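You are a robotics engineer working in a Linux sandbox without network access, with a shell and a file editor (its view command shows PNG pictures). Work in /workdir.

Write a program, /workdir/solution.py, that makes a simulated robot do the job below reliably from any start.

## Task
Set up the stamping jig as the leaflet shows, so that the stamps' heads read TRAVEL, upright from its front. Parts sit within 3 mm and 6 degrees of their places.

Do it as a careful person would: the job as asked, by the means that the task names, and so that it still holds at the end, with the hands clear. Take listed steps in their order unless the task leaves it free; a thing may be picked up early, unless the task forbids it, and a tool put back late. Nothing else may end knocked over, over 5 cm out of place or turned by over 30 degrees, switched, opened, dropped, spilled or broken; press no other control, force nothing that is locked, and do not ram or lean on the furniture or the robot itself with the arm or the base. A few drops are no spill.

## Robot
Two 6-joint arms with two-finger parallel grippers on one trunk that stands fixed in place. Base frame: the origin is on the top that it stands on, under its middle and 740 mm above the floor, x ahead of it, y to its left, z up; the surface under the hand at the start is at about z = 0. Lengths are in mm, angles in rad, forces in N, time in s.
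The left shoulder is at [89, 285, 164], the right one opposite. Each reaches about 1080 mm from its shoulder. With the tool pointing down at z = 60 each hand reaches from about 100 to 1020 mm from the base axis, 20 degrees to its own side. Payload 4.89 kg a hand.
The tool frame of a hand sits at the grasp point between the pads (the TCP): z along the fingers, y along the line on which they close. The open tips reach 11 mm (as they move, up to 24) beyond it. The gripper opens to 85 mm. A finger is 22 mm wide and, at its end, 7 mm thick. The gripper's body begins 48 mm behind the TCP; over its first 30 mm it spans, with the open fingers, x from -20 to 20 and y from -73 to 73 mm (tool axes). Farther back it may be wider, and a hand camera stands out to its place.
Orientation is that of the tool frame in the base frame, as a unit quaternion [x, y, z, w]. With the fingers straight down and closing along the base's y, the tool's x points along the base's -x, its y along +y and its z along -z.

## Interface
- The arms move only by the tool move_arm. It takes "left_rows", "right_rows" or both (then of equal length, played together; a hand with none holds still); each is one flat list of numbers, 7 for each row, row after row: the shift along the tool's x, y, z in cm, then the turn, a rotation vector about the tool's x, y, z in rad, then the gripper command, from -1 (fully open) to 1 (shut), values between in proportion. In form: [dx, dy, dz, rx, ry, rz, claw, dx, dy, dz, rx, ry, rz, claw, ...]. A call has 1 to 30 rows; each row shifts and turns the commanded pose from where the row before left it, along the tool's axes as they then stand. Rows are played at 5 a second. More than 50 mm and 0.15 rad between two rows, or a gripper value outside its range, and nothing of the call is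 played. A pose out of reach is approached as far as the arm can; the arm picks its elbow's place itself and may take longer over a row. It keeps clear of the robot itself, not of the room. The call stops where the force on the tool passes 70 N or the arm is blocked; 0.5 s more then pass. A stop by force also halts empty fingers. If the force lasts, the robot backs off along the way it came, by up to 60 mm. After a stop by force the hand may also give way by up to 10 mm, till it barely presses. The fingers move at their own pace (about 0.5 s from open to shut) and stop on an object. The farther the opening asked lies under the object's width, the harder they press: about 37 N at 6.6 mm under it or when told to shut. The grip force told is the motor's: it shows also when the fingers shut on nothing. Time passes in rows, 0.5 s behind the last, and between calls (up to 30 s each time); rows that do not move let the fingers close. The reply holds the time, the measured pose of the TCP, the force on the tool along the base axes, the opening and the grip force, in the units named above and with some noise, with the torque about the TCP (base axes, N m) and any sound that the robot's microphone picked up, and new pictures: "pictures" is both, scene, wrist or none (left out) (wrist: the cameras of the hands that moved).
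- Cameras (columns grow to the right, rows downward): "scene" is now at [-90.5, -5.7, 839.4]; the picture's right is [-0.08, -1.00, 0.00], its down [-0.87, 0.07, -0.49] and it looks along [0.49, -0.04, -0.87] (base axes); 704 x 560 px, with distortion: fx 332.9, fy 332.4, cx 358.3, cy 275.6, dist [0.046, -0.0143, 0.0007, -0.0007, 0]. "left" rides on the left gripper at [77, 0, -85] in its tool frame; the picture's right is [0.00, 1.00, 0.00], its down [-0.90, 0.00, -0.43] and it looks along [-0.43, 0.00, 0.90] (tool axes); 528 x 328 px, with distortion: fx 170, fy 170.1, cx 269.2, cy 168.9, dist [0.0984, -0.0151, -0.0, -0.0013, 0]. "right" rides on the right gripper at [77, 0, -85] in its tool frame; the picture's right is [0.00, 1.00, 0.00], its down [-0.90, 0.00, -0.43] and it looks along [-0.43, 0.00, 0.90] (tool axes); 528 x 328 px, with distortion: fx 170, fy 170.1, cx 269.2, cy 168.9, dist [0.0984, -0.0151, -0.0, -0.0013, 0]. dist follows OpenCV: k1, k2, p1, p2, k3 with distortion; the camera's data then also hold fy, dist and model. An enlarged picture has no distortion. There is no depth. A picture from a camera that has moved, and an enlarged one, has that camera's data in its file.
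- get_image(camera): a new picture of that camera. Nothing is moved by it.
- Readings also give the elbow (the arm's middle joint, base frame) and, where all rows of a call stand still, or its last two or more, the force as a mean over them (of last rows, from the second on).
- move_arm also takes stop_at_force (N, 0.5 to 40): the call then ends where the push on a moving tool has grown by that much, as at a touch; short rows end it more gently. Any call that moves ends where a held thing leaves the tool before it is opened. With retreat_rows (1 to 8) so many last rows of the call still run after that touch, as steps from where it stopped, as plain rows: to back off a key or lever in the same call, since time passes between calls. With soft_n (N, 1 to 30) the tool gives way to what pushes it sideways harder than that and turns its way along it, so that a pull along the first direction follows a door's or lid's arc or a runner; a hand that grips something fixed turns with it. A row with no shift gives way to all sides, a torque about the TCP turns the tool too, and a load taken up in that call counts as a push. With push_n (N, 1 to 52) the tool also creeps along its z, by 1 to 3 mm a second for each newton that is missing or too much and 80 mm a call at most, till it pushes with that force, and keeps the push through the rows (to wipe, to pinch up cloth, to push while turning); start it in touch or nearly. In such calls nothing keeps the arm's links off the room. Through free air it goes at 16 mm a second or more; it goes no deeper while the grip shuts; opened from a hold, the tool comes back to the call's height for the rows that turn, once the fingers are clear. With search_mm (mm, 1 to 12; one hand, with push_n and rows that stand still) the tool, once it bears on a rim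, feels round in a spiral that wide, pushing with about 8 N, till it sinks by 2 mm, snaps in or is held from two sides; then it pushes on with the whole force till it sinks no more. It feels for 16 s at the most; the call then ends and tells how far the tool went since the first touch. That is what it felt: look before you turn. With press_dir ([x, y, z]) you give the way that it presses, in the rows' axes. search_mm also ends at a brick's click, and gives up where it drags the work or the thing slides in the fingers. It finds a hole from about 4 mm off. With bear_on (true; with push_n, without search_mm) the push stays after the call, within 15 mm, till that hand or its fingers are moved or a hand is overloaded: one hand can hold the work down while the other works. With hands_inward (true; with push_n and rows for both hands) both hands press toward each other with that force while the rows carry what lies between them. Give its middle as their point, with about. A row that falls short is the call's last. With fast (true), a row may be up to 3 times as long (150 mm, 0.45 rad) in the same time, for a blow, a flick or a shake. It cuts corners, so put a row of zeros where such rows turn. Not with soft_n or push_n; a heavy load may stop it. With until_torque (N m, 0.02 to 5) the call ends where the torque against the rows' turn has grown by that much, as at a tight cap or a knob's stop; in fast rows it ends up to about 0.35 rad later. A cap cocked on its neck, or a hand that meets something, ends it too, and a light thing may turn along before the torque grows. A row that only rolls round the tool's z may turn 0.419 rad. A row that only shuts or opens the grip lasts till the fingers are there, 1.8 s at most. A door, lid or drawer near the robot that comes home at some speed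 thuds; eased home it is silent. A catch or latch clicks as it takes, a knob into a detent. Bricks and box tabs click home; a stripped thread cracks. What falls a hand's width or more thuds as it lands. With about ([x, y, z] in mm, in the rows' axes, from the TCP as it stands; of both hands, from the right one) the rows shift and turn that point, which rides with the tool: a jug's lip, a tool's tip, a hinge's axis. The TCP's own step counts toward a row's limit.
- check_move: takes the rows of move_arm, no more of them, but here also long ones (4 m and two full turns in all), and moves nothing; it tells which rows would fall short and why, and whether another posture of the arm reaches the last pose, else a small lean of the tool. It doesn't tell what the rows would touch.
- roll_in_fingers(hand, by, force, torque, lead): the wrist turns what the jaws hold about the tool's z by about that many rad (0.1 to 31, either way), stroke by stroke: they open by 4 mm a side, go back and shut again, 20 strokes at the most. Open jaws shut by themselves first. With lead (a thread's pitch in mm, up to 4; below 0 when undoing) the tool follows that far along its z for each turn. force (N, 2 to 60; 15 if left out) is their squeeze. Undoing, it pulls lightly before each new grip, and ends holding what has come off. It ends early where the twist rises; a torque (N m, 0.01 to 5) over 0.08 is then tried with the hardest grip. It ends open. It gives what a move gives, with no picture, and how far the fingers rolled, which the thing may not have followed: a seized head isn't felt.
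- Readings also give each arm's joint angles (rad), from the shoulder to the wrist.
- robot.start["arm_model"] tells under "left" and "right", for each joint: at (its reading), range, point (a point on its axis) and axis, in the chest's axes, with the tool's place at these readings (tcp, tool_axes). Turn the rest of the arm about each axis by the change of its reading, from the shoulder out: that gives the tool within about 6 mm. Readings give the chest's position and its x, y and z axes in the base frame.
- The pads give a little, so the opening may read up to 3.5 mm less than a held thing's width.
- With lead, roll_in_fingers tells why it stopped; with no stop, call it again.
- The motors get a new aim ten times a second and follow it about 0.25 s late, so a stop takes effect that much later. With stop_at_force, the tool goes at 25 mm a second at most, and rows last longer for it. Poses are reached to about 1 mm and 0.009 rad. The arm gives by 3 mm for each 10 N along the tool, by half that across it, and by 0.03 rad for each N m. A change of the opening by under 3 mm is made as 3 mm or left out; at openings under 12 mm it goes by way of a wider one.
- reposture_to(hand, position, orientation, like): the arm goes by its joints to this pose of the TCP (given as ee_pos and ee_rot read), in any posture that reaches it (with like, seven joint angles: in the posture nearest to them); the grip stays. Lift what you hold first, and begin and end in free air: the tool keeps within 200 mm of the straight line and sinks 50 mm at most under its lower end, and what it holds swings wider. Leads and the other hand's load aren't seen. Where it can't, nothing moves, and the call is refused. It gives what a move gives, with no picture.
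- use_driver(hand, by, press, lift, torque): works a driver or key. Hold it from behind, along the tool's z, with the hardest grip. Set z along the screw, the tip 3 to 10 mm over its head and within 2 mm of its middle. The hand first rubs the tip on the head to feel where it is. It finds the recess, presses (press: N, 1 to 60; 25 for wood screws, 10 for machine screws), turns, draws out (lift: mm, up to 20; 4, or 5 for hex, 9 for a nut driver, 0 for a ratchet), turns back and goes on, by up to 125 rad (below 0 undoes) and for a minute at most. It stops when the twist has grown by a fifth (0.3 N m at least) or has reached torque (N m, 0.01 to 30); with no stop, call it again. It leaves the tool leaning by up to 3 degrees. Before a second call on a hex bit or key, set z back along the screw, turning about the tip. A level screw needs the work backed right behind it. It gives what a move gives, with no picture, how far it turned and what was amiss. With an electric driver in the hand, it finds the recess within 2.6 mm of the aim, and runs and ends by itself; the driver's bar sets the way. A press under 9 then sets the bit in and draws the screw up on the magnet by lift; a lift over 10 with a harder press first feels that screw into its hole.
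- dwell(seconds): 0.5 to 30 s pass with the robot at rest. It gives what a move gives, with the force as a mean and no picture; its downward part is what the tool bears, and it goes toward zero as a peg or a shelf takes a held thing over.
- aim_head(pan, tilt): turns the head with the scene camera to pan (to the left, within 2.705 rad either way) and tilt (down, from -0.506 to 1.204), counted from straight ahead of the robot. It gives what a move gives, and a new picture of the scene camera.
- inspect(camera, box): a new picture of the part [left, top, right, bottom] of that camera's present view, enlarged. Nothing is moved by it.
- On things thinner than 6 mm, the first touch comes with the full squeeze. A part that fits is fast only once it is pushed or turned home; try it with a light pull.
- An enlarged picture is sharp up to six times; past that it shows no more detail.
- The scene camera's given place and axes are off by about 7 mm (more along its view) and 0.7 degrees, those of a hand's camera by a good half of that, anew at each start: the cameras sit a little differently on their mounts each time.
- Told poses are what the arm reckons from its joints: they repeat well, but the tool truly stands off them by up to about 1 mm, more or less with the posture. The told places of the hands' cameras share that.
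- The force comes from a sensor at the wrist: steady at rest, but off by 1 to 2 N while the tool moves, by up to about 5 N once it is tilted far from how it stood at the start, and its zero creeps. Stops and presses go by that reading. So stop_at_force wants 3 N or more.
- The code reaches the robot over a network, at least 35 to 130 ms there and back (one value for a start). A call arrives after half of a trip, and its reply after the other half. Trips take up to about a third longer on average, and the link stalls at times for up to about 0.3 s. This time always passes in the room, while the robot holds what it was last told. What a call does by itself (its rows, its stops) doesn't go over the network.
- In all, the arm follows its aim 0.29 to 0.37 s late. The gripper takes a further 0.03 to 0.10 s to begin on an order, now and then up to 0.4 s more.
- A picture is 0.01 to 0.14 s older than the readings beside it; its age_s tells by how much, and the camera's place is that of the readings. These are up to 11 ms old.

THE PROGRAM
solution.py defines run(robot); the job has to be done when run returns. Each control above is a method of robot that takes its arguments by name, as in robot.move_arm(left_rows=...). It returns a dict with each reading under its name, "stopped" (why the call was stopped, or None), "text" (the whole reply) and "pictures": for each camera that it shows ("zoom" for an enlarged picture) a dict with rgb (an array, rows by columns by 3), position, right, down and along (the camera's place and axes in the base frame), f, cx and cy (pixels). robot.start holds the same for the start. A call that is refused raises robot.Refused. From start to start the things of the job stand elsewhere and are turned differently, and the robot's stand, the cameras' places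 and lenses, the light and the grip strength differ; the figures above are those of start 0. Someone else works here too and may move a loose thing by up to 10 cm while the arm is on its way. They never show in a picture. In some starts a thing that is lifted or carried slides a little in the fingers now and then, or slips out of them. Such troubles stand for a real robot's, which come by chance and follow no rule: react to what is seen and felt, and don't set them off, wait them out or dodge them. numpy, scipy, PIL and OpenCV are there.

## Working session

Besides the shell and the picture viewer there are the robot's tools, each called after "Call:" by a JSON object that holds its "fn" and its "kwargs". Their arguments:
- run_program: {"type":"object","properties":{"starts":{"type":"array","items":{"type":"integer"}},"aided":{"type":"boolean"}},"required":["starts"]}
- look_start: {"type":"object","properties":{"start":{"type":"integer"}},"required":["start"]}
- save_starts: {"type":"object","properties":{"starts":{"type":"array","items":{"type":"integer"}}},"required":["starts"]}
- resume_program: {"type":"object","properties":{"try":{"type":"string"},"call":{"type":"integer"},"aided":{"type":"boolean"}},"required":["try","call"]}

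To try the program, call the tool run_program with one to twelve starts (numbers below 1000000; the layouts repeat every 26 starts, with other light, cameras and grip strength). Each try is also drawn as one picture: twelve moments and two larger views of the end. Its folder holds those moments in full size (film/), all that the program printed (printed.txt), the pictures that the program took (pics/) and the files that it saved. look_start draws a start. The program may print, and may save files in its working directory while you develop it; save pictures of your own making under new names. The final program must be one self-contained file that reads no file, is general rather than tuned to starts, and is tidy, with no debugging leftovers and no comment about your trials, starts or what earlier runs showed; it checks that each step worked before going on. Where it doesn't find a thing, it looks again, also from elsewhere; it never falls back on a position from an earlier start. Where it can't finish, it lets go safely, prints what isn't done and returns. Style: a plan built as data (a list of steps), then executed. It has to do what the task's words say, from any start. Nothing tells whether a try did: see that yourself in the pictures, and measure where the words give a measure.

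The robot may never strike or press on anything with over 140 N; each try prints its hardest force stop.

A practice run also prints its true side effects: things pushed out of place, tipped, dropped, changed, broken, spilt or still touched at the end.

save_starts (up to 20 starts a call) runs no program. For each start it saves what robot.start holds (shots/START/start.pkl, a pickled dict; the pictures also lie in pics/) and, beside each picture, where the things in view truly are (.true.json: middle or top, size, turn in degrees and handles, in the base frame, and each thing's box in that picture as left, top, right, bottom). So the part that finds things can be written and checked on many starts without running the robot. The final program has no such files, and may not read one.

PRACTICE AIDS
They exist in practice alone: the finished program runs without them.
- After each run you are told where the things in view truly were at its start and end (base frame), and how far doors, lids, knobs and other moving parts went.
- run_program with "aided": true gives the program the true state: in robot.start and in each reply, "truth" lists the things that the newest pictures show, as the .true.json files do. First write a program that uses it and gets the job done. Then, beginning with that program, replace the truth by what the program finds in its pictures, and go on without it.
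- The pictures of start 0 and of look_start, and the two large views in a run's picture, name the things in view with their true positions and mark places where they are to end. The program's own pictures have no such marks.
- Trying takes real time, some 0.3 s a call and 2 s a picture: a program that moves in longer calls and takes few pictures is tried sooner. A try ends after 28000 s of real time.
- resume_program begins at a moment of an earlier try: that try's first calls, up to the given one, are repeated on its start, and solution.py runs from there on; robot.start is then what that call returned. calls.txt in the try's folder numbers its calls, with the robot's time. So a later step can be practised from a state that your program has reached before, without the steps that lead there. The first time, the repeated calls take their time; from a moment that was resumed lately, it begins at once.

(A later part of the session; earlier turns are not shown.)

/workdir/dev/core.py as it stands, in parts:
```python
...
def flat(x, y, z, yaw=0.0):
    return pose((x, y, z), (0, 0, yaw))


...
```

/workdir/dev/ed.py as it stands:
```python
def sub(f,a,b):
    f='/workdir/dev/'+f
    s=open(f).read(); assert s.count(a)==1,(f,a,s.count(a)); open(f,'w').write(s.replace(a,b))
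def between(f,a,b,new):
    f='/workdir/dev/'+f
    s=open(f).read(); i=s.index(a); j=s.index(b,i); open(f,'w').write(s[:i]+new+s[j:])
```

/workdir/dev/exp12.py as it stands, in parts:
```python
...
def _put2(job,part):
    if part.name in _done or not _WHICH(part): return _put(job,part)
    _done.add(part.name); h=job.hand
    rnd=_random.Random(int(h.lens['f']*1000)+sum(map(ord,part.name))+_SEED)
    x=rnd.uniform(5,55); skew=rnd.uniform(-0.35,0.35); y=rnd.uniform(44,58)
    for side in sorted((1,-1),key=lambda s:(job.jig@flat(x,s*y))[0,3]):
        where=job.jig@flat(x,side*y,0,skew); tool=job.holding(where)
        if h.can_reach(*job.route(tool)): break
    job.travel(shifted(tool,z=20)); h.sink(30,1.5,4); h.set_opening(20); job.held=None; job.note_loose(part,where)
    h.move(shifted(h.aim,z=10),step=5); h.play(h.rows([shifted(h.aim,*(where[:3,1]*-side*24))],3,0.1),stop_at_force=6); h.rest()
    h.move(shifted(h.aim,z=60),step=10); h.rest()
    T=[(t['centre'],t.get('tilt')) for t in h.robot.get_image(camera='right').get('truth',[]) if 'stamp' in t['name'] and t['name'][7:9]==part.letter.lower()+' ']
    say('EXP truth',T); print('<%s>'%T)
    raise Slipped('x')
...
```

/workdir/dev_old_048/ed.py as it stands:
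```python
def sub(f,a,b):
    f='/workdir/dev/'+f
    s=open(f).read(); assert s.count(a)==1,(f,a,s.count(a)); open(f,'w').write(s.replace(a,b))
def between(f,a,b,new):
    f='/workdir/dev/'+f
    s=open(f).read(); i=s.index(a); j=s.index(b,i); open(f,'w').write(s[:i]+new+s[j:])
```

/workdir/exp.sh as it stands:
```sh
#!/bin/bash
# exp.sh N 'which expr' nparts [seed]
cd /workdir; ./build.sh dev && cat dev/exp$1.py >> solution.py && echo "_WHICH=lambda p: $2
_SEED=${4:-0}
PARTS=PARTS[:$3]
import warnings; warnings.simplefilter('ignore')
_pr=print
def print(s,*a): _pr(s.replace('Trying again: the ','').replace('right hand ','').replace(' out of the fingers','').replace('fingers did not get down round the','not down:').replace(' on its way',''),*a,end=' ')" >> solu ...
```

```bash
cd /workdir; cat dev/p6_job.py
```

```text
# ---------------------------------------------------------------- the job

LOOK_HEIGHT = 138.0     # of the TCP; the tips then pass over everything on the mat
CLEAR_HEIGHT = 108.0    # of the lowest point of whatever is carried
HIGH = 305.0            # over the leaflet and under the shelf
MIDDLE = (280, 0)       # of the bench
LOOK_OPENING = 56.0
PAD_WIDTH = 22.0
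SLANT = math.pi / 4
STANDING = flat(0, 0, 0, math.pi) @ pose(turn=(0, -math.pi / 2, 0))     # a lying thing, stood on end
PATIENCE = 36           # with one part, in weights of trouble
SURVEY_STATIONS = [(300, 0), (300, -240), (300, 240), (370, -380), (390, 120), (390, -150), (350, 400), (240, 60)]


def nearest_turn(found, expected):
    """A symmetric thing's pose, half turned if that brings it nearer to the expected one."""
    return found if abs(wrap(heading(found) - heading(expected))) < math.pi / 2 else found @ HALF_TURN


def at_height(tool, z):
    return shifted(tool, z=z - tool[2, 3])


def square_region(centre, radius, z):
    return [(centre[0] + i * radius, centre[1] + j * radius, z) for i in (-1, 0, 1) for j in (-1, 0, 1)]


def grasp_pose(kind, where, place, flip, tilt, slant=0.0):
    """The tool pose that grips a thing at a place along it, leaning with it by up to the tilt.

    With a slant the tool also leans along the thing, the camera on the upper side, and the pads' corners take it."""
    pivot = (kind.tip_level + kind.size[2]) / 2
    swing = unit(np.cross((0, 0, 1), where[:3, 2]))
    excess = max(lean(where) - tilt, 0) if lean(where) > 0.06 else lean(where)
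    frame = nudged(where @ flat(place, 0, pivot), np.r_[0, 0, 0, -excess * swing])
    tips = frame @ flat(0, 0, kind.tip_level - pivot, flip) @ pose(turn=(0, slant, 0))
    return tips @ flat(-PAD_WIDTH / 2 if slant else 0, 0, tip_reach(kind.size[1])) @ DOWN


def slanted_grasp(kind, where):
    """The tool pose that grips a stamp or the guide from aslant over its +x end, in order to stand it up or lay it."""
    return grasp_pose(kind, where, 20 if kind is LYING_STAMP else 0, 0, math.pi, SLANT)


def centred(grip):
    """A thing's pose in the tool frame once the pads have squared it up between them."""
    across = np.sign(grip[1, 1]) * np.array([0.0, 1.0, 0.0])
    along = unit(grip[:3, 0] * (1, 0, 1))
    result = pose(grip[:3, 3] * (1, 0, 1))
    result[:3, :3] = np.column_stack([along, across, np.cross(along, across)])
    return result


@dataclass
class Sighting:
    """A thing that has been measured, and the views that showed it."""
    kind: Kind
    pose: np.ndarray
    views: list
    score: float = 1.0


class Job:
    def __init__(self, robot):
        self.hands = {side: Hand(robot, side) for side in ("right", "left")}
        self.hand = self.hands["right"]
        self.jig = None
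        self.fitted = []
        self.last_seen = {}
        self.astray = None      # about where the present stamp is, once it is out of both the rack and the hand
        self.blocks = 0         # how often something was in the way of the hand for the present part
        self.handled = set()    # the parts that have been gripped
        self.part = None        # the last of them
        self.held = None        # its kind, while it is in the fingers
        self.grip = None        # and its pose in the tool frame
        self.left_at = None     # its pose when it was let go

    # ------------------------------------------------------------ getting about

    def prepare(self):
        """Both hands rise off the leaflet and draw back, and the left one makes room."""
        for hand in self.hands.values():
            up = at_height(hand.tool, max(hand.tool[2, 3], HIGH))
            hand.move(up, downward(min(up[0, 3], 360), up[1, 3], HIGH, 0))
            hand.set_opening(LOOK_OPENING)
        self.swing(self.hands["left"], math.radians(150))

    def swing(self, hand, bearing):
        """Takes a hand round its arm's foot, stretching it once it is past the bench."""
        dx, dy = hand.tool[:2, 3] - hand.foot
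        start, goals = math.atan2(dy, dx), []
        for angle in np.linspace(start, bearing, math.ceil(abs(bearing - start) / 0.3) + 2)[1:]:
            radius = np.interp(angle, [0.0, 1.2, 2.6], [330, 400, 560])
            spot = hand.foot + radius * np.array([math.cos(angle), math.sin(angle)])
            goals.append(downward(*spot, HIGH, hand.bearing(spot)))
        hand.move(*goals)

    def safe_height(self):
        if self.held is not None:
            return max(LOOK_HEIGHT, CLEAR_HEIGHT + box_corners(self.grip, self.held.size)[:, 2].max())
        return LOOK_HEIGHT if self.astray is None else LOOK_HEIGHT + 30

    def route(self, goal, start=None, height=None):
        """Up, across and down to the goal."""
        start = self.hand.aim if start is None else start
        height = height or self.safe_height()
        return [at_height(start, max(height, start[2, 3])), at_height(goal, max(height, goal[2, 3])), goal]

    def first_in_reach(self, tools):
        return next((tool for tool in tools if self.hand.can_reach(*self.route(tool))), None)

    def travel(self, tool):
        """Goes to a tool pose. Where the robot's own body is in the way, the hand turns over the middle of the bench."""
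        step = 25 if self.held else 40
        try:
            self.hand.move(*self.route(tool), step=step)
        except FellShort:
            up, over, _ = self.route(tool)
            middle = [shifted(spot, *(MIDDLE - spot[:2, 3])) for spot in (up, over)]
            self.hand.move(up, *middle, over, tool, step=step)
        self.hand.rest()
        self.check_hold()

    def go(self, *choices):
        """Goes to the first of these tool poses that is in reach."""
        tool = self.first_in_reach(choices)
        if tool is None:
            raise Blocked(f"the {self.hand.side} hand cannot reach the place")
        self.travel(tool)

    @staticmethod
    def over_rack(rack):
        return [flat(*rack[:2, 3], 175, facing) @ flat(50, 0, 0) @ DOWN for facing in (0, -0.8, 0.8, -1.6, 1.6, 3.1)]

    def viewpoints(self, where, aside=38.0):
        """Tool poses that look along a thing from a little to one side, the handiest first."""
        poses = []
        for rank, (along, across, turn) in enumerate([(0, aside, 0), (50, aside, 0), (-50, aside, 0), (0, 0, math.pi / 2)]):
            for flip in (0, math.pi):
                for side in (1, -1):
                    frame = flat(*where[:2, 3], self.safe_height(), heading(where) + flip + turn)
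                    tool = frame @ flat(along, side * across, 0) @ DOWN
                    poses.append((10 * rank + self.hand.swivel(tool) + (tool[0, 3] - where[0, 3]) / 100, tool))
        return [tool for _, tool in sorted(poses, key=lambda item: item[0])]

    # ------------------------------------------------------------ looking

    def covers(self, kind):
        """What may hide a thing of this kind: the jig, or, for the jig, what the hand holds."""
        return self.held_cover() if kind.name == "jig" else [(self.jig, jig_kind(self.fitted).shape.solids)]

    def held_cover(self):
        if self.held is None:
            return []
        length, width, height = self.held.size
        return [(self.hand.tool @ self.grip, Shape().solid(length + 3, width + 3, -1, height + 1).solids)]

    def close_views(self, where, size, margin=8.0):
        spans = [(-0.5, 0.02), (-0.02, 0.5)] if size[0] > 100 else [(-0.5, 0.5)]
        views = [self.hand.look(box_corners(where, size, margin, span)) for span in spans]
        return [view for view in views if view]

    def sightings(self, kind, centre, radius, guess=None):
        """Poses at which the thing may be: the guess, and then what has its colour and outline."""
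        if guess is not None:
            yield guess
        view = self.hand.look(square_region(centre, radius, kind.size[2]))
        if view:
            yield from sight(view, kind, np.array(centre, float), radius + 60, self.jig if kind is LYING_STAMP else None)
        # On the jig's base a stamp doesn't stand out by its colour.
        if kind is LYING_STAMP and np.linalg.norm(self.jig[:2, 3] - centre) < radius:
            yield from (self.jig @ flat(x, y, BASE_TOP) for y in (-24, 24) for x in (0, -28, 28, -56, 56))

    def lookouts(self, kind, guess):
        """Takes the hand to one place after another, and yields the middle and radius of what it overlooks there."""
        side = {"jig": 0, RACK.name: 240}.get(kind.name, -240) if guess is None else guess[1, 3]
        stations = sorted(SURVEY_STATIONS[:3], key=lambda station: abs(station[1] - side)) + SURVEY_STATIONS[3:]
        places = [([downward(x, y, 280, 0)], (x - 10, y), 230) for x, y in stations]
        if guess is not None:
            places.insert(0, (self.over_rack(guess) if kind is RACK else self.viewpoints(guess), guess[:2, 3], 130))
        for tools, centre, radius in places:
            tool = self.first_in_reach(tools)
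            if tool is not None:
                self.travel(tool)
                yield centre, radius

    def identify(self, kinds, centre, radius, guess=None):
        """The sighting of a thing that has the colour and the edges of one of these kinds, or None."""
        best, found = GOOD_FIT, None
        for rough in self.sightings(kinds[0], centre, radius, guess):
            views = self.close_views(rough, kinds[0].size, 14)
            for kind in kinds:
                loose = kind if self.hand.calibrated else replace(kind, slack=ANY_WAY)
                fit = settle_on(views, loose, rough, self.covers(kind))
                likely = kind.slack is ANY_WAY or lean(fit.pose) < 0.3
                if fit.score > best and likely and has_colour(views, kind, fit.pose):
                    best, found = fit.score, Sighting(kind, fit.pose, views, fit.score)
                if best > SURE_FIT:
                    return found
        return found

    def locate(self, kinds, guess=None):
        """Finds a thing and measures it from close above. The hand goes low only over what has been identified."""
        for centre, radius in self.lookouts(kinds[0], guess):
            aimed_at = guess if radius < 200 else None
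            for _ in range(4):
                found = self.identify(kinds, centre, radius, aimed_at)
                if found is None or aimed_at is None and not self.look_from_aside(found):
                    break
                if aimed_at is not None:
                    change = gap(aimed_at, nearest_turn(found.pose, aimed_at))
                    if np.linalg.norm(change[:2]) < 25 and abs(change[5]) < 0.3:
                        return found
                aimed_at, centre, radius = found.pose, found.pose[:2, 3], 130
                self.go(*self.viewpoints(aimed_at))
        raise Lost(f"the {kinds[0].name} was not found")

    def look_again(self, found):
        """The sighting, improved by a look from where the hand stands now; None if that look doesn't bear it out."""
        kind, covers = found.kind, self.covers(found.kind)
        views = self.close_views(found.pose, kind.size)
        fit = refine(found.views + views, kind.shape, found.pose, kind.slack, covers, reaches=(3, 2, 1.5, 1, 0.8, 0.6, 0.6))
        if refine(views, kind.shape, fit.pose, LEVEL, covers, reaches=(0.6,)).score < GOOD_FIT:
            return None
        return Sighting(kind, grounded(found.views + views, kind, fit.pose, covers), found.views + views)

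    def look_from_aside(self, found):
        """Looks again from a step further on. That tells a thing from its drawing on the leaflet."""
        x, y = np.copysign((30, 40), found.pose[:2, 3] - self.hand.aim[:2, 3])
        self.go(*(shifted(self.hand.aim, *step) for step in ((x, y), (-x, y), (x, -y), (-x, -y))))
        if found.kind is LYING_STAMP and lean(found.pose) < 0.65:
            views = found.views + self.close_views(found.pose, LYING_STAMP.size, 14)
            found.pose = settle_on(views, LYING_STAMP, found.pose, self.covers(STAMP)).pose
        return self.look_again(found)

    # ------------------------------------------------------------ the jig

    def study_jig(self):
        """Looks at the jig from all round. That tells where the camera sits on its hand, and which side is the front."""
        hand, kind = self.hand, jig_kind(self.fitted)
        for _ in range(6):
            self.jig = self.locate([kind], self.jig).pose
            seen = []
            for tool in self.stations_round(self.jig):
                self.travel(tool)
                seen.append(self.identify([kind], self.jig[:2, 3], 130, self.jig))
            seen = [found for found in seen if found and found.score > 0.75]
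            if len(seen) < 3:
                continue
            stations = [found.views for found in seen]
            fit = learn_mount(hand, stations, [nearest_turn(found.pose, self.jig) for found in seen], kind)
            singles = [refine(views, kind.shape, fit.pose, LEVEL) for views in stations]
            agree = all(np.linalg.norm(gap(fit.pose, single.pose)[:2]) < 0.8 and single.score > found.score - 0.2
                        for single, found in zip(singles, seen))
            if not agree:
                hand.mount_error = np.eye(4)
                continue
            hand.calibrated = True
            front = self.front_side(sum(stations, []), fit.pose)
            if front:
                self.jig = fit.pose if front < 0 else fit.pose @ HALF_TURN
                return
        raise Trouble("the jig could not be measured")

    def stations_round(self, jig):
        """Tool poses that look at the jig from its four sides, in the order of the wrist's turn."""
        stations = []
        for quarter in range(4):
            for skew in (0, 0.3, -0.3):
                frame = flat(*jig[:2, 3], LOOK_HEIGHT, heading(jig) + quarter * math.pi / 2 + skew)
                tool = frame @ (flat(-25, 0, 0) if quarter % 2 else flat(15, 0, 35 * quarter)) @ DOWN
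                if self.hand.can_reach(*self.route(tool)):
                    stations.append(tool)
                    break
        return sorted(stations, key=self.hand.wrist, reverse=self.hand.wrist(self.hand.aim) > 0)

    @staticmethod
    def front_side(views, jig):
        """The sign of y on the long side that bears the red label, or 0 if that isn't clear."""
        reds = [max((red for red in (redness(view, jig, side) for view in views) if red is not None), default=0.1)
                for side in (-1, 1)]
        return 0 if max(reds) < 0.35 or abs(reds[0] - reds[1]) < 0.25 else (-1 if reds[0] > reds[1] else 1)

    def measure_jig(self):
        """Measures the jig from where the hand stands. Tells whether it is still where it was."""
        kind = jig_kind(self.fitted)
        views = self.close_views(self.jig, kind.size)
        fit = refine(views, kind.shape, self.jig, LEVEL, self.covers(kind))
        if fit.score < SURE_FIT:
            other = settle_on(views, kind, self.jig, self.covers(kind))
< truncated lines 293-532 >
...      hand.creep(shifted(tool, z=22))
                if hand.sink(28, 1.5, 4):
                    hand.press(2.5)
                    hand.play(hand.rows([shifted(hand.aim, *shift)], 5, 0.1), stop_at_force=12)
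                    self.note_loose(part, shifted(found.pose, *shift))
                return self.back_off()

    def make_room(self, part):
        """Frees a part that the fingers don't get round. A tag on its board is freed by laying the guide aside."""
        found = self.find(part)
        if part.kind is TAG and self.blocks == 2 and not self.handled:
            self.take(PARTS[1], self.find_upright(PARTS[1]))
            self.lay_aside()
        elif found.kind is not STAMP:
            self.drag_clear(part, found)

    def holding(self, where):
        """The tool pose that holds the part at this pose, shifted so that it just stands on the mat."""
        return shifted(where, z=-box_corners(where, self.held.size)[:, 2].min()) @ inverse(self.grip)

    def set_down(self, choices, widen=10):
        """Sets the held part on the mat, by feel, in the first of these poses that is in reach."""
        hand = self.hand
        for where in choices:
            tool = hand.harder(self.holding(where), 10)
            if hand.can_reach(*self.route(tool), tool @ flat(0, 0, -45)):
                break
        else:
            raise Blocked(f"there is no clear place in reach for the {self.part.name}")
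        self.travel(shifted(self.holding(where), z=30))
        if lean(where) > 0.5:
            self.measure_grip()
            hand.line_up(shifted(self.holding(where), z=15))
        if not hand.sink(40, 1.5, 4):
            raise Trouble(f"the {self.part.name} did not touch the mat")
        self.check_hold()
        self.let_go(widen)

    def lay_aside(self):
        frames = self.clear_places(self.overlook(), max(self.held.size[0] / 2, 40))
        self.set_down(frame @ flat(0, 0, 0, math.pi / 2) for frame in frames)

    def top_side(self, guide):
        """The tipped guide's pose, turned so that its +y face is the one that belongs on top."""
        widths = []
        for side in (1, -1):
            frames = [guide @ flat(along, side * 15, 0, -side * math.pi / 2) for along in (0, 30, -30)]
            tool = self.first_in_reach(downward(*frame[:2, 3], LOOK_HEIGHT, heading(frame)) for frame in frames)
            if tool is None:
                return guide
            self.travel(tool)
            widths.append(bevel_width(self.close_views(guide, TIPPED_GUIDE.size), guide, side))
        return guide if widths[0] >= widths[1] else guide @ HALF_TURN

    def is_upside_down(self, guide):
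        """Whether the guide's bevels show neither in the views that found it nor in others from across it."""
        if shows_bevels(guide.views, guide.pose):
            return False
        self.go(*reversed(self.viewpoints(guide.pose)))
        views = self.close_views(guide.pose, GUIDE_SIZE)
        return not shows_bevels(views, refine(views, GUIDE.shape, guide.pose, LEVEL).pose)

    def tip_upright(self, part, found):
        """Sets a tipped guide down leaning past its balance, so that it settles on its underside."""
        found.pose = self.top_side(found.pose)
        clutter = self.overlook(found)
        self.pick(part, found, self.choose_grasp(part, found, clutter))
        leaning = flat(0, 0, 0, math.pi / 2) @ pose(turn=(0.82, 0, 0))
        self.set_down((frame @ leaning for frame in self.clear_places(clutter, 97)), widen=6)

    def can_stand_up(self, kind, frame, clutter, margin):
        """Whether there is room and reach to grip a thing that lies there from aslant and to stand it on end."""
        for where in (frame, frame @ HALF_TURN) if kind is UPTURNED_GUIDE else (frame,):
            grasp = slanted_grasp(kind, where)
            tools = grasp, shifted(where @ STANDING, z=kind.size[0] / 2) @ inverse(where) @ grasp
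            if not clutter.leaves_room(where, 40) or not all(
                    self.hand.can_reach(*self.route(self.hand.harder(tool, margin))) for tool in tools):
                return False
        return True

    def stand_up(self, part, found):
        """Stands a lying thing on end in a slanted grip. Where there is no room for that, it lays it elsewhere."""
        kind, clutter, frame = found.kind, self.overlook(found), flat(*found.pose[:2, 3], 0, heading(found.pose))
        if found.pose[2, 3] < 5 and lean(found.pose) < 0.15 and self.can_stand_up(kind, frame, clutter, 10):
            self.pick(part, found, lambda where: slanted_grasp(kind, where))
            self.set_down([frame @ STANDING])
            if kind is UPTURNED_GUIDE:
                self.lay_top_up(part, frame @ HALF_TURN)
        else:
            self.pick(part, found, self.choose_grasp(part, found, clutter))
            self.set_down(frame for frame in self.clear_places(clutter, 40) if self.can_stand_up(kind, frame, clutter, 25))

    def lay_top_up(self, part, frame):
        """Reaches over the guide, which has been stood on end, grips it from its top's side and lays it on the frame."""
        standing = self.left_at @ pose((0, 0, GUIDE_SIZE[2]), (math.pi, 0, 0))
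        hand, height = self.hand, GUIDE_SIZE[0] + 55
        hand.move(at_height(hand.aim, height), downward(*MIDDLE, height, hand.bearing(MIDDLE)),
                  at_height(slanted_grasp(GUIDE, standing) @ flat(0, 0, -40), height))
        self.pick(part, Sighting(GUIDE, standing, []), lambda where: slanted_grasp(GUIDE, where))
        self.set_down([frame])

    def find_upright(self, part):
        """Finds the part, and sets it on its feet if it has fallen over."""
        for _ in range(5):
            found = self.find(part)
            if found.kind is GUIDE and part in self.handled and self.is_upside_down(found):
                found.kind = UPTURNED_GUIDE
            if found.kind is TAG and abs(found.pose[2, 1]) > 0.5:
                self.drag_clear(part, found)
            elif found.kind is TIPPED_GUIDE:
                self.tip_upright(part, found)
            elif found.kind is not part.kind:
                self.stand_up(part, found)
            else:
                return found
        raise Trouble(f"the {part.name} does not stay upright")

    def take(self, part, found):
        clutter = self.overlook(found) if part in self.handled and not part.letter else None
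        self.pick(part, found, self.choose_grasp(part, found, clutter))

    # ------------------------------------------------------------ placing

    def tool_over(self, part, rise):
        """The tool poses that hold the part this far over its seat, the one that turns the wrist least first."""
        return sorted((shifted(seat, z=rise) @ inverse(self.grip) for seat in self.seats(part)), key=self.hand.swivel)

    def bring_over_seat(self, part):
        """Carries the part to just over its seat, and lines it up by looks at the jig and at the grip."""
        hand, hover = self.hand, part.entry + 4
        # Beside the jig, the part hides little of it and is itself seen against the bare mat.
        beside, rise = (50, CLEAR_HEIGHT - part.seat[2, 3]) if part.letter else (36, POST_TOP + 22 - part.seat[2, 3])
        for _ in range(3):
            tool = self.first_in_reach(self.tool_over(part, 0))
            spots = [] if tool is None else [shifted(tool, z=rise) @ flat(0, side * beside, 0) for side in (1, -1)]
            spot = self.first_in_reach(sorted(spots, key=lambda spot: spot[0, 3]))
            if spot is not None:
                self.travel(spot)
                self.measure_grip()
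                if self.measure_jig():
                    break
            self.find_jig_again()
        else:
            self.lay_aside()
            raise Trouble(f"the {part.name} could not be lined up with the jig in this grip")
        hand.move(self.tool_over(part, rise)[0], step=15)
        hand.line_up(self.tool_over(part, hover)[0], self.grip[:3, 3])

    def height_over_seat(self, part):
        return (self.hand.tool @ self.grip)[2, 3] - part.seat[2, 3]

    def put(self, part):
        """Lowers the part onto its seat by feel, and lets go only once the seat bears it."""
        hand = self.hand
        self.bring_over_seat(part)
        self.check_hold()
        touched = hand.sink(self.height_over_seat(part) - part.entry + 4, 1.0, 11 if part.kind is GUIDE else 7)
        if not touched:
            hand.sink(self.height_over_seat(part) - 3, 2.0, 9)
        if self.height_over_seat(part) < part.entry - 2.5:
            touched = hand.sink(self.height_over_seat(part) + 8, 1.0, 6)
        self.check_hold()
        if not touched or not -5.5 < self.height_over_seat(part) < min(part.entry / 2.4, 5):
            raise Trouble(f"the {part.name} came to {self.height_over_seat(part):.0f} mm over its seat")
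        self.let_go()

    def is_seated(self, part):
        """Whether the part is seen in its place, from where the hand stands or else from aside. The tag is also felt."""
        if not self.looks_seated(part):
            self.go(*self.viewpoints(self.jig @ part.seat, 60 if self.held else 38))
            if not self.looks_seated(part):
                return False
        return part.kind is not TAG or self.held is not None or self.press_tag_home()

    def press_tag_home(self):
        """Presses both ends of the tag down with the shut finger tips. Tells whether they rest on the anvil."""
        hand, home, heights = self.hand, TAG_TOP + tip_reach(0), []
        hand.set_opening(0)
        for x in (16 - PIN_X, PIN_X - 16):
            self.go(*sorted((self.jig @ flat(x, 0, home + 12, flip) @ DOWN for flip in (0, math.pi)), key=hand.swivel))
            hand.sink(18, 1.0, 10)
            heights.append(hand.tool[2, 3] - home)
        self.back_off()
        return np.abs(heights).max() < 2

    def looks_seated(self, part):
        seat = self.jig @ part.seat
        if part.letter:
            view = self.hand.look(box_corners(shifted(seat, z=STAMP_SIZE[2]), (12, 12, 0), 10))
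            where = read_stamps(view, seat, 12, 12).get(part.letter) if view else None
            return where is not None and np.abs(gap(seat, where)[:2]).max() < 2.5 and abs(gap(seat, where)[5]) < 0.09
        views, covers = self.close_views(seat, part.kind.size), [(self.jig, posts().solids), *self.held_cover()]
        fit = refine(views, part.kind.shape, seat, (10, 10, 0.5, 1e-4, 0.005, 0.1), covers)
        error = np.abs(difference(seat, fit.pose))
        return fit.score > 0.75 and error[:2].max() < 1.8 and error[2] < 3 and error[4:].max() < 0.02

    def attempt(self, part, after_mishap):
        if self.held not in (None, part.kind):
            self.lay_aside()
        if self.held is None:
            found = self.find_upright(part)
            if np.abs(gap(self.jig @ part.seat, found.pose)[:3]).max() < 4 and self.is_seated(part):
                return
            self.take(part, found)
        if after_mishap and part.kind is GUIDE and not self.is_seated(self.fitted[-1]):
            raise Trouble(f"the {self.fitted.pop().name} has left its place")
        self.put(part)
        if not self.is_seated(part):
            raise Trouble(f"the {part.name} does not sit in its place")

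    def install(self, wanted):
        """Puts a part in its place, trying again after each mishap. An earlier part that has come off goes back first."""
        patience, hemmed_in = PATIENCE, False
        while wanted not in self.fitted:
            part = PARTS[len(self.fitted)]
            try:
                if hemmed_in:
                    self.make_room(part)
                self.attempt(part, after_mishap=patience < PATIENCE)
                self.last_seen[part.name], self.astray = self.jig @ part.seat, None
                self.blocks, hemmed_in = 0, False
                self.fitted.append(part)
            except Trouble as trouble:
                patience -= trouble.weight
                if patience <= 0:
                    raise
                print(f"Trying again: {trouble}.")
                self.back_off()
                self.blocks += isinstance(trouble, Blocked)
                hemmed_in = isinstance(trouble, Blocked) and self.held is None and self.blocks % 2 == 0

    def back_off(self):
        """Rises clear, towards the middle of the bench if it can't straight up. Notes where the part fell if it did."""
        hand = self.hand
        for aside in (0, 20, 40, 60):
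            hand.rest()
            if self.has_slipped():
                self.note_loose(self.part, hand.tool @ self.grip)
                self.held = None
            if self.held is None and hand.claw > 0.99 and hand.opening > 3:
                hand.set_opening(hand.opening + 6)
            goal = shifted(hand.aim, *(aside * unit(MIDDLE - hand.aim[:2, 3])))
            with contextlib.suppress(Trouble):
                hand.move(at_height(goal, max(goal[2, 3], self.safe_height())), step=12)
                break
        if self.held is None:
            hand.set_opening(LOOK_OPENING)

    def check_word(self):
        """Reads the heads from above, from the jig's front."""
        self.find_jig_again()
        self.go(*(flat(*self.jig[:2, 3], 190, facing) @ flat(60, 0, 0) @ DOWN for facing in (0, 0.8, -0.8)))
        wrong = [part.name for part in self.fitted if part.letter and not self.is_seated(part)]
        if wrong:
            raise Trouble(f"not in place: {', '.join(wrong)}")

    def withdraw(self):
        self.go(downward(330, -300, HIGH, 0))

    def give_up(self):
        """Sets down what is held, on bare mat or else right below, and takes the hand clear."""
        with contextlib.suppress(Trouble, self.hand.robot.Refused):
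            self.back_off()
            if self.held is not None:
                self.lay_aside()
        with contextlib.suppress(Trouble, self.hand.robot.Refused):
            if self.held is not None:
                self.hand.sink(self.hand.tool[2, 3], 4, 5)
                self.let_go()
            self.withdraw()


def build_plan():
    """The steps as (what it achieves, the method of Job, its arguments), in the leaflet's order."""
    return [("make room for the working hand", Job.prepare, ()),
            ("find the jig and its front", Job.study_jig, ()),
            *((f"put the {part.name} in place", Job.install, (part,)) for part in PARTS),
            (f"check that the heads read {WORD}", Job.check_word, ()),
            ("take the hands clear", Job.withdraw, ())]


def run(robot):
    job, plan = Job(robot), build_plan()
    for index, (_, action, arguments) in enumerate(plan):
        try:
            action(job, *arguments)
        except (Trouble, robot.Refused) as trouble:
            job.give_up()
            print(f"Stopped: {trouble}.")
            print("Not done: " + "; ".join(name for name, _, _ in plan[index:]) + ".")
            return
    print(f"The jig is set up and reads {WORD}.")
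```

```bash
cd /workdir; sed -n 290,535p dev/p6_job.py
```

```text
        fit = refine(views, kind.shape, self.jig, LEVEL, self.covers(kind))
        if fit.score < SURE_FIT:
            other = settle_on(views, kind, self.jig, self.covers(kind))
            fit = replace(other, pose=nearest_turn(other.pose, self.jig)) if other.score > fit.score + 0.04 else fit
        if fit.score < GOOD_FIT or fit.count < 25 or np.linalg.norm(gap(self.jig, fit.pose)[:2]) > 2.5:
            return False
        self.jig = fit.pose
        return True

    def find_jig_again(self):
        found = nearest_turn(self.locate([jig_kind(self.fitted)], self.jig).pose, self.jig)
        if abs(gap(self.jig, found)[5]) > 0.6:
            views = []
            for tool in self.stations_round(found):
                self.go(at_height(tool, max(tool[2, 3], self.safe_height())))
                views += self.close_views(found, JIG_SIZE)
            front = self.front_side(views, found)
            if not front:
                raise Trouble("the jig's front could not be told")
            found = found if front < 0 else found @ HALF_TURN
        self.jig = found

    # ------------------------------------------------------------ finding the parts

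    def read_rack(self, centre, radius):
        """Notes the stamps that stand in the rack, if it is in view, and returns them by letter."""
        for rack in itertools.islice(self.sightings(RACK, centre, radius), 2):
            floor = shifted(rack, z=SOCKET_FLOOR)
            view = self.hand.look(box_corners(shifted(floor, z=STAMP_SIZE[2]), (150, 100, 0)))
            stamps = read_stamps(view, floor, 90, 70) if view else {}
            if stamps:
                self.last_seen[RACK.name] = rack
                self.last_seen.update({f"stamp {letter}": where for letter, where in stamps.items()})
                return stamps
        return {}

    def standing_stray(self, part, centre, radius):
        """The sighting of a stamp that stands anywhere in this region, or None. One that leans far counts as lying."""
        ticks = np.linspace(-radius, radius, 2 * math.ceil(radius / 100) + 1)[1::2]
        for dx, dy in itertools.product(ticks, repeat=2):
            middle = np.array([centre[0] + dx, centre[1] + dy, STAMP_SIZE[2] + BASE_TOP])
            view = self.hand.look(square_region(middle, 65, middle[2]))
            labels = list(labels_in(view, part.letter)) if view else []
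            rough = stamp_under([view], labels, self.covers(STAMP))
            views = self.close_views(rough.pose, STAMP_SIZE, 14) if rough.count else []
            fit = stamp_under(views, labels, self.covers(STAMP))
            if fit.score > GOOD_FIT and lean(fit.pose) < 0.3:
                return Sighting(STAMP, fit.pose, views)
            if fit.score > GOOD_FIT:
                sides = (fit.pose @ flat(0, 0, STAMP_SIZE[2] / 2, quarter * math.pi / 2) @ STANDING for quarter in range(4))
                return Sighting(LYING_STAMP, min(sides, key=lean) @ flat(0, 0, -STAMP_SIZE[0] / 2), views)
        return None

    def find_stray(self, part):
        """The sighting of a stamp that stands, leans or lies anywhere."""
        for centre, radius in self.lookouts(LYING_STAMP, self.astray):
            found = self.standing_stray(part, centre, radius) or self.identify([LYING_STAMP], centre, radius)
            if part.letter in self.read_rack(centre, radius):
                return Sighting(STAMP, self.last_seen.pop(part.name), [])
            found = found and self.look_from_aside(found)
            if found:
                self.astray = found.pose
                return found
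        raise Lost(f"the {part.name} was not found")

    def find(self, part):
        if not part.letter:
            found = self.locate([kind for kind in (part.kind, part.fallen) if kind], self.last_seen.get(part.name))
            found.pose = grounded(found.views, found.kind, found.pose, self.covers(found.kind))
            self.last_seen[part.name] = found.pose
            return found
        if self.astray is None and part.name not in self.last_seen:
            for centre, radius in self.lookouts(RACK, self.last_seen.get(RACK.name)):
                if part.letter in self.read_rack(centre, radius):
                    break
        if part.name in self.last_seen:
            return Sighting(STAMP, self.last_seen.pop(part.name), [])
        return self.find_stray(part)

    def read_again(self, part, where):
        """The sighting of a stamp in the rack from close above, or None if it isn't there any more."""
        view = self.hand.look(box_corners(shifted(where, z=40), (12, 12, 30), 8))
        start = search([view], LABEL, where, {0: 4, 1: 4})
        fit = refine([view], LABEL, start, (3, 3, 0.3, 0.005, 0.005, 0.1), reaches=(1.2, 1, 0.8, 0.6, 0.6))
        reading = read_letter(view, fit.pose) if fit.score > GOOD_FIT else None
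        if reading and reading[0] == part.letter and abs(gap(where, reading[1])[5]) < 0.3:
            return Sighting(STAMP, reading[1], [])
        return None

    # ------------------------------------------------------------ picking

    def seats(self, part):
        seat = self.jig @ part.seat
        return [seat] if part.letter else [seat, seat @ HALF_TURN]

    def crowding(self, tool, width):
        """How far the stamps in the rack and the jig reach into the way of fingers that are to grip this width."""
        tips = [(x, side * (width / 2 + y), tip_reach(width) - 6) for x in (-11, 0, 11) for y in (2, 9) for side in (1, -1)]
        in_jig = inside(carry(inverse(self.jig) @ tool, tips), stand().solids)
        tops = [carry(where, (0, 0, STAMP_SIZE[2])) for name, where in self.last_seen.items() if name[:-1] == "stamp "]
        tops += [carry(self.jig, (x, 0, POST_TOP)) for x in (-POST_X, POST_X)]
        x, y, z = carry(inverse(tool), tops).T
        half_span = np.interp(z, [-30, -15, 5, 24], [75, 60, 32, 26])
        return float(np.sum((z < 24) * np.minimum(24 - np.abs(x), half_span - np.abs(y)).clip(0)) + 10 * in_jig.sum())

    def choose_grasp(self, part, found, clutter=None):
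        """Where along a part, which way round and how tilted to grip it, so that the jig is in reach with it."""
        hand, kind = self.hand, found.kind
        height = max(CLEAR_HEIGHT + kind.tip_level + tip_reach(0), LOOK_HEIGHT)
        places = sorted(kind.grip_places,
                        key=lambda place: self.crowding(grasp_pose(kind, found.pose, place, 0, 0.36), kind.size[1]))
        ranks = {place: (index - self.blocks) % len(places) for index, place in enumerate(places)}
        seats = self.seats(part) if kind is part.kind else [found.pose]
        # Upright pads ride over a tag that they cannot get under; their corners do not.
        lies_flat = found.pose[2, 3] < (21 if part in self.handled else 13) and lean(found.pose) < 0.09
        slants = (SLANT, 0) if kind is TAG and (lies_flat or self.blocks % 2) else (0,)
        for slant, tilt, margin in itertools.product(slants, (0.36, 0.18, 0), (10, 0)):
            options = []
            for place, flip, seat in itertools.product(places, (0, math.pi), seats):
                grasp, goal = (grasp_pose(kind, where, place, flip, tilt, slant) for where in (found.pose, seat))
                cost = abs(hand.wrist(grasp) - hand.wrist(goal)) + 0.3 * hand.swivel(grasp)
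                cost += 0.5 * (grasp[0, 0] + goal[0, 0]) + 3 * (max(abs(hand.wrist(grasp)), abs(hand.wrist(goal))) > 2.7)
                if clutter:
                    below = found.pose @ flat(place, 0, 0, flip) @ flat(40 * slant, 0, 0)
                    cost += clutter.area(below, 14 + 50 * slant, kind.size[1] / 2 + 30) / 15
                options.append((cost + 15 * ranks[place], place, flip, hand.harder(grasp, margin), hand.harder(goal, margin)))
            for _, place, flip, grasp, goal in sorted(options, key=lambda option: option[0]):
                if hand.can_reach(*self.route(grasp), *self.route(goal, grasp, height)):
                    return lambda where: grasp_pose(kind, where, place, flip, tilt, slant)
        raise Blocked(f"the {part.name} is out of reach")

    def pick(self, part, found, grasp_of):
        """Takes a last look at the part from just over it, grips it and lifts it free."""
        hand, kind = self.hand, found.kind
        corners = carry(inverse(grasp_of(found.pose)), box_corners(found.pose, kind.size))
        depth = kind.size[2] - kind.tip_level
        approach = max(depth, min(tip_reach(0) - corners[:, 2].min(), depth + 12)) + 10
        over = grasp_of(found.pose) @ flat(0, 0, -approach)
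        self.go(at_height(over, max(over[2, 3], self.safe_height())))
        hand.set_opening(np.ptp(corners[:, 1]) + 11)
        hand.creep(over)
        found = self.read_again(part, found.pose) if kind is STAMP and not found.views else self.look_again(found)
        if found is None:
            raise Trouble(f"the {part.name} is no longer where it was seen")

        grasp = grasp_of(found.pose)
        hand.line_up(grasp @ flat(0, 0, -approach))
        touched = hand.sink(approach, 4.0 if depth > 12 else 2.0, 6, along=grasp[:3, 2])
        bite = 3.5 if lean(grasp @ DOWN) < 0.4 else 0.5
        if hand.tool[2, 3] - grasp[2, 3] > min(depth - bite, 8):
            raise Blocked(f"the fingers did not get down round the {part.name}")
        if touched and kind is TAG:
            hand.press(1.5)
        hand.set_opening(0)
        if abs(hand.opening - kind.size[1] + 1) > 3:
            raise Blocked(f"the {part.name} is not between the fingers")
        self.part, self.held, self.grip = part, kind, centred(inverse(hand.tool) @ found.pose)
        self.handled.add(part)
        self.astray = None
        hand.move(shifted(hand.aim, z=30 if part.letter else 12), step=8)
        self.check_hold()

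    def has_slipped(self):
        return self.held is not None and self.hand.opening < self.held.size[1] - 5

    def check_hold(self):
        if self.has_slipped():
            raise Slipped(f"the {self.part.name} slipped out of the fingers")

    def measure_grip(self):
        """Sees how the part sits in the fingers."""
        self.check_hold()
        views = self.close_views(self.hand.tool @ self.grip, self.held.size, 10)
        fit = fit_in_fingers(views, self.held, self.hand.tool, self.grip)
        if fit.score < 0.5:
            raise Trouble(f"the {self.held.name} could not be made out in the fingers")
        self.grip = inverse(self.hand.tool) @ fit.pose

    def let_go(self, widen=10):
        """Opens the fingers, draws them out along their length and rises. Notes where the part was left."""
        hand = self.hand
        self.left_at = hand.tool @ self.grip
        hand.set_opening(hand.opening + widen)
        self.held = None
        self.note_loose(self.part, self.left_at)
        hand.move(hand.aim @ flat(0, 0, -30), step=10)
        hand.move(at_height(hand.aim, max(hand.aim[2, 3], LOOK_HEIGHT)))
        hand.set_opening(LOOK_OPENING)

    def note_loose(self, part, where):
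        if part.letter:
            self.astray = flat(*where[:2, 3], 0, heading(where))
        else:
            self.last_seen[part.name] = flat(*where[:2, 3], 0, heading(where))

    # ------------------------------------------------------------ freeing and righting what has fallen

    def overlook(self, found=None):
        """The clutter on the bench, but for the thing found, as seen from high over the free mat and over that thing."""
        spots, views = [(200, 0)], []
        if found:
            spots.append((np.clip(found.pose[0, 3] + 70, 200, 380), found.pose[1, 3]))
        for x, y in spots:
            self.go(*(downward(*spot, 280, facing) for spot in ((x, y), (320, y / 2)) for facing in (0, 0.6, -0.6)))
            views.append(self.hand.look(square_region(self.hand.tool[:2, 3], 300, 0)))
        return Clutter(views, found.kind.size, found.pose) if found else Clutter(views)

    def clear_places(self, clutter, half_width):
        """Frames with room round them. Each time that the hand is blocked, others come first."""
        spots = itertools.product((130, 160, 145, 100, 115, 190, 70), (160, 220, 100, -140, -200, 280, 40, -80, -20))
        frames = [flat(x, y, 0, math.radians(degrees)) for x, y in spots for degrees in (90, 270, 135, 225, 180)]
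        frames = [frame for frame in frames if clutter.leaves_room(frame, half_width, margin=8)]
        first = 3 * self.blocks % max(len(frames), 1)
        return frames[first:] + frames[:first]

    def ways_out(self, found):
        """Tool poses on a thing's top, each with a shift that draws the thing towards bare mat, the best first."""
        length, width, height = found.kind.size
        frame = flat(*found.pose[:2, 3], 0, heading(found.pose))
        clutter = self.overlook(found)

        def hindrance(shift):
            on_the_way = sum(clutter.area(frame @ flat(*(share * shift)), length / 2, width / 2) for share in (0.3, 0.6, 1))
            return 2 * on_the_way + clutter.area(frame @ flat(*shift), 70, width / 2 + 45) + 4 * np.linalg.norm(shift)

        angles = np.radians(np.arange(10, 360, 20))
        shifts = [np.array([far * math.cos(angle), far * math.sin(angle), 0]) for far in (30, 55, 80) for angle in angles]
        along = np.roll(found.kind.grip_places, 1 - self.blocks // 2)[0]
        for shift in sorted(shifts, key=hindrance)[:12]:
            side = np.sign(shift[1])
            top = carry(found.pose, (along, side * 8, height)) + (0, 0, tip_reach(0))
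            for facing in (-side, side):
                yield downward(*top, heading(frame) + facing * math.pi / 2), frame[:3, :3] @ shift

    def drag_clear(self, part, found):
        """Presses the shut finger tips on a part's top and draws it away from what stands beside it."""
        hand = self.hand
        for tool, shift in self.ways_out(found):
            end = hand.harder(shifted(tool, *shift), 10)
            if hand.can_reach(*self.route(hand.harder(tool, 5)), end, shifted(end, z=60), shifted(end, z=140)):
                self.travel(at_height(tool, self.safe_height()))
                hand.set_opening(0)
                hand.creep(shifted(tool, z=22))
                if hand.sink(28, 1.5, 4):
                    hand.press(2.5)
                    hand.play(hand.rows([shifted(hand.aim, *shift)], 5, 0.1), stop_at_force=12)
```

```bash
cd /workdir; cat dev/rec.py; cat dev/exp5.py; grep -n "press_tag\|sink" runs/049_start0/trace.txt | head -20; ls runs/049_start0
```

```text
import pickle as _pk, functools as _ft, traceback as _tb
LOG=[];STACK=[];NOW=[0];TRACE=[]
def _fm(m):
    r=Rotation.from_matrix(m[:3,:3]);e=r.as_euler('ZYX',degrees=True)
    return '[%.1f %.1f %.1f | %.1f %.1f %.1f]'%(*m[:3,3],*e)
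def _f(v):
    if isinstance(v,np.ndarray) and v.shape==(4,4): return _fm(v)
    if isinstance(v,Fit): return 'Fit%s s=%.2f n=%d'%(_fm(v.pose),v.score,v.count)
    if isinstance(v,Sighting): return v.kind.name+str(v.kind.size[1])+_fm(v.pose)+_f(v.views)
    if callable(v): return ''
    if isinstance(v,(Part,Kind)): return v.name
    if isinstance(v,View): return 'v%d'%v.n
    if isinstance(v,(list,tuple)): return '('+', '.join(_f(x) for x in v)+')'
    if isinstance(v,dict): return '{'+', '.join(k+':'+_f(x) for k,x in v.items())+'}'
    if isinstance(v,(float,np.floating)): return '%.2f'%v
    if isinstance(v,(Job,Hand,Shape)): return ''
    return str(v)
def say(*a): TRACE.append('%6.1f '%NOW[0]+'  '*len(STACK)+' '.join(str(x) for x in a))
_vi=View.__init__
def _init(self,picture,hand):
    _vi(self,picture,hand)
    self.n=len(LOG)
    LOG.append(dict(label='/'.join(STACK),picture=picture,tool=hand.tool.copy(),opening=hand.opening,side=hand.side,mount=hand.mount,mount_error=hand.mount_error.copy()))
View.__init__=_init
_rd=Hand.read
def _read(self,reply):
    NOW[0]=reply['time_s']
    if reply.get('stopped'): say('STOPPED',reply['stopped'],reply[self.side+'_ee_pos'],reply[self.side+'_contact_force'],reply[self.side+'_grip_width'])
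    for l in reply.get('text','').split('\n'):
        if 'sound' in l or 'heard' in l or 'short' in l or 'reach' in l: say('SOUND',l)
    return _rd(self,reply)
Hand.read=_read
def _wrap(fn,name,pre=False,post=None,quiet=()):
    @_ft.wraps(fn)
    def w(*a,**k):
        q=STACK and STACK[-1] in quiet
        if pre: say('>',name,_f(a[1:]))
        STACK.append(name)
        try: r=fn(*a,**k)
        except Exception as e:
            STACK.pop()
            if pre: say('!',name,e)
            raise
        STACK.pop()
        if not q and (r is not None or post or not pre): say(name,'' if pre or name=='learn_mount' else _f([x for x in a if isinstance(x,(View,list,Kind,float,int)) and not (isinstance(x,list) and (not x or isinstance(x[0],tuple)))]),'->',_f(r),post(a) if post else '')
        return r
    return w
for _n in ('study_jig','locate','find_stamp','pick','put','measure_jig','find_jig_again','is_seated','install','back_off','check_word','choose_grasp','let_go','stand_up','find_stray','find','look_again','set_down','top_side','tip_upright','lay_top_up','is_upside_down','look_from_aside','drag_clear','make_room','lay_aside','standing_stray','propped_stray','press_tag_home'):
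    if hasattr(Job,_n): setattr(Job,_n,_wrap(getattr(Job,_n),_n,True))
Job.measure_grip=_wrap(Job.measure_grip,'measure_grip',False,lambda a:_f(DOWN@a[0].grip))
Hand.sink=_wrap(Hand.sink,'sink',False,lambda a:_f(a[0].tool@DOWN)+' F='+str(a[0].force))
Hand.line_up=_wrap(Hand.line_up,'line_up',False,lambda a:str((gap(a[0].tool,a[1])*[1,1,1,1e3,1e3,1e3]).round(1)))
Hand.set_opening=_wrap(Hand.set_opening,'set_opening',False,lambda a:str(a[0].opening))
refine=_wrap(refine,'refine',quiet=('settle_on','read_stamps','stamp_under'))
shows_bevels=_wrap(shows_bevels,'shows_bevels');settle_on=_wrap(settle_on,'settle_on');bevel_width=_wrap(bevel_width,'bevel_width');stamp_under=_wrap(stamp_under,'stamp_under');sight=_wrap(sight,'sight');read_stamps=_wrap(read_stamps,'read_stamps')
Job.front_side=staticmethod(_wrap(Job.front_side,'front_side',False,lambda a:_f([[r for r in (redness(v,a[1],s) for v in a[0]) if r is not None] for s in (-1,1)])))
learn_mount=_wrap(learn_mount,'learn_mount',False,lambda a:str(difference(np.eye(4),a[0].mount_error).round(4)))
_run=run
def run(robot):
    try: _run(robot)
    except Exception: print(_tb.format_exc()[-700:])
    finally:
        open('trace.txt','w').write('\n'.join(TRACE)+'\n')
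        for d in LOG: d['picture']=dict(d['picture'],rgb=cv2.imencode('.jpg',d['picture']['rgb'],[1,97,cv2.IMWRITE_JPEG_SAMPLING_FACTOR,cv2.IMWRITE_JPEG_SAMPLING_FACTOR_444])[1])
        _pk.dump(LOG,open('views.pkl','wb'))

# practice only: lets each chosen part fall once, somewhere along its way to the jig
import random as _random
_go=Job.travel; _dropped=set(); _cur=[None]; _bos=Job.bring_over_seat
def _bos2(job,part):
    _cur[0]=part
    try: return _bos(job,part)
    finally: _cur[0]=None
Job.bring_over_seat=_bos2
def _travel2(job,tool):
    part,h=_cur[0],job.hand
    if part is None or part.name in _dropped or not _WHICH(part): return _go(job,tool)
    _dropped.add(part.name)
    rnd=_random.Random(int(h.lens['f']*1000)+sum(map(ord,part.name))+_SEED)
    rows=h.rows(job.route(tool),25,0.135); k=rnd.randint(3,len(rows)); say('EXP drop at',k,'of',len(rows))
    rows=rows[:k]+[r[:6]+[1-2*(h.opening+8)/85] for r in (rows[k:]+[[0]*7]*3)[:3]]
    h.play(rows); h.rest(); h.set_opening(0)
    say('EXP truth',[(t['name'],t['centre'],t['yaw'],t.get('tilt')) for t in h.robot.get_image(camera='right').get('truth',[]) if ('stamp' in t['name'] and t['name'][7:9]==part.letter.lower()+' ') or (not part.letter and part.name in t['name'])])
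    job.check_hold()
Job.travel=_travel2
_inst=Job.install
def _inst2(job,part):
    try: _inst(job,part)
    except Trouble as t:
        if not part.letter: raise
        print('GAVE UP',part.name,t); job.astray=None; job.give_up(); PARTS.remove(part); job.blocks=0
Job.install=_inst2
50:  76.5     sink (17.43, 2.00, 6) -> False [227.8 -217.2 37.3 | 78.6 -0.0 -0.1] F=[ 0.1 -0.3 -0.2]
59:  92.0     sink (7.71, 1.00, 7) -> False [223.1 7.8 45.2 | 139.7 -0.1 0.0] F=[-0.1  0.  -0.9]
60:  92.0     sink (-1.57, 2.00, 9) -> False [223.1 7.8 45.2 | 139.7 -0.1 0.0] F=[-0.1  0.  -0.9]
62:  93.9     sink (9.43, 1.00, 6) -> True [223.1 7.5 43.4 | 139.7 -0.0 -0.1] F=[0.2 0.2 0.7]
68:  99.1     > press_tag_home ()
71: 108.5       sink (18, 1.00, 10) -> True [272.4 -35.6 50.5 | 139.7 -0.1 -0.0] F=[0.6 0.5 0.5]
73: 116.2       sink (18, 1.00, 10) -> True [208.0 20.6 50.3 | 139.8 -0.1 -0.0] F=[ 0.4 -0.1  0.9]
76: 121.1     press_tag_home  -> True 
101: 151.3     sink (26.46, 4.00, 6) -> False [296.7 -253.3 38.9 | 78.5 0.2 0.1] F=[0.6 0.4 0. ]
111: 165.8     sink (7.73, 1.00, 11) -> False [240.1 -7.0 86.9 | 139.6 0.8 -0.1] F=[ 0.9  1.4 -1.5]
112: 168.7     sink (21.13, 2.00, 9) -> False [240.5 -7.3 66.9 | 139.6 0.7 -0.3] F=[ 0.3  3.7 -0.7]
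114: 170.8     sink (12.13, 1.00, 6) -> True [240.7 -7.3 63.5 | 139.6 0.7 -0.1] F=[ 0.2  1.1 -2.4]
132: 197.1     sink (30.24, 4.00, 6) -> False [289.2 140.0 77.3 | 89.6 -0.0 0.2] F=[ 0.5 -0.4 -0.1]
calls.txt
film
film.png
pics
printed.txt
solution.py
trace.txt
views.pkl
```

```bash
cd /workdir; grep -n "def tip_reach" -A4 dev/p*.py; grep -n "TAG_TOP *=" dev/p2_things.py; for r in runs/049_*; do echo $r; grep "sink (18" $r/trace.txt; done; cd dev; python3 - <<'E'
from ed import sub
sub('exp12.py','flat(x,s*y)','flat(x,s*y,0)')
E
cd ..; ./exp.sh 12 'bool(p.letter)' 4
```

```text
dev/p1_geometry.py:134:def tip_reach(opening):
dev/p1_geometry.py-135-    """How far the finger tips stand beyond the TCP at this opening."""
dev/p1_geometry.py-136-    return float(np.interp(opening, [0, 20, 40, 60, 85], [24.3, 23.9, 22.0, 18.6, 11.0]))
dev/p1_geometry.py-137-
dev/p1_geometry.py-138-
runs/049_start0
 108.5       sink (18, 1.00, 10) -> True [272.4 -35.6 50.5 | 139.7 -0.1 -0.0] F=[0.6 0.5 0.5]
 116.2       sink (18, 1.00, 10) -> True [208.0 20.6 50.3 | 139.8 -0.1 -0.0] F=[ 0.4 -0.1  0.9]
runs/049_start2
 112.2       sink (18, 1.00, 10) -> True [259.7 72.7 50.1 | 89.7 0.2 0.0] F=[ 0.7 -0.3  0.9]
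 120.5       sink (18, 1.00, 10) -> True [259.7 -12.6 50.2 | 90.2 0.2 0.4] F=[ 0.2 -1.2  0.4]
runs/049_start4
 110.4       sink (18, 1.00, 10) -> True [260.4 123.1 50.1 | 89.3 -0.1 0.0] F=[-0.2  0.5  1.6]
 118.3       sink (18, 1.00, 10) -> True [259.7 36.3 50.4 | 89.8 -0.0 0.3] F=[0.3 0.1 1.5]
runs/049_start8
 118.3       sink (18, 1.00, 10) -> True [270.3 -36.6 50.4 | 47.2 0.4 0.0] F=[ 0.6 -0.2  2.2]
 126.0       sink (18, 1.00, 10) -> True [328.6 26.9 50.5 | 47.3 0.1 -0.0] F=[1.  0.4 2.2]
```

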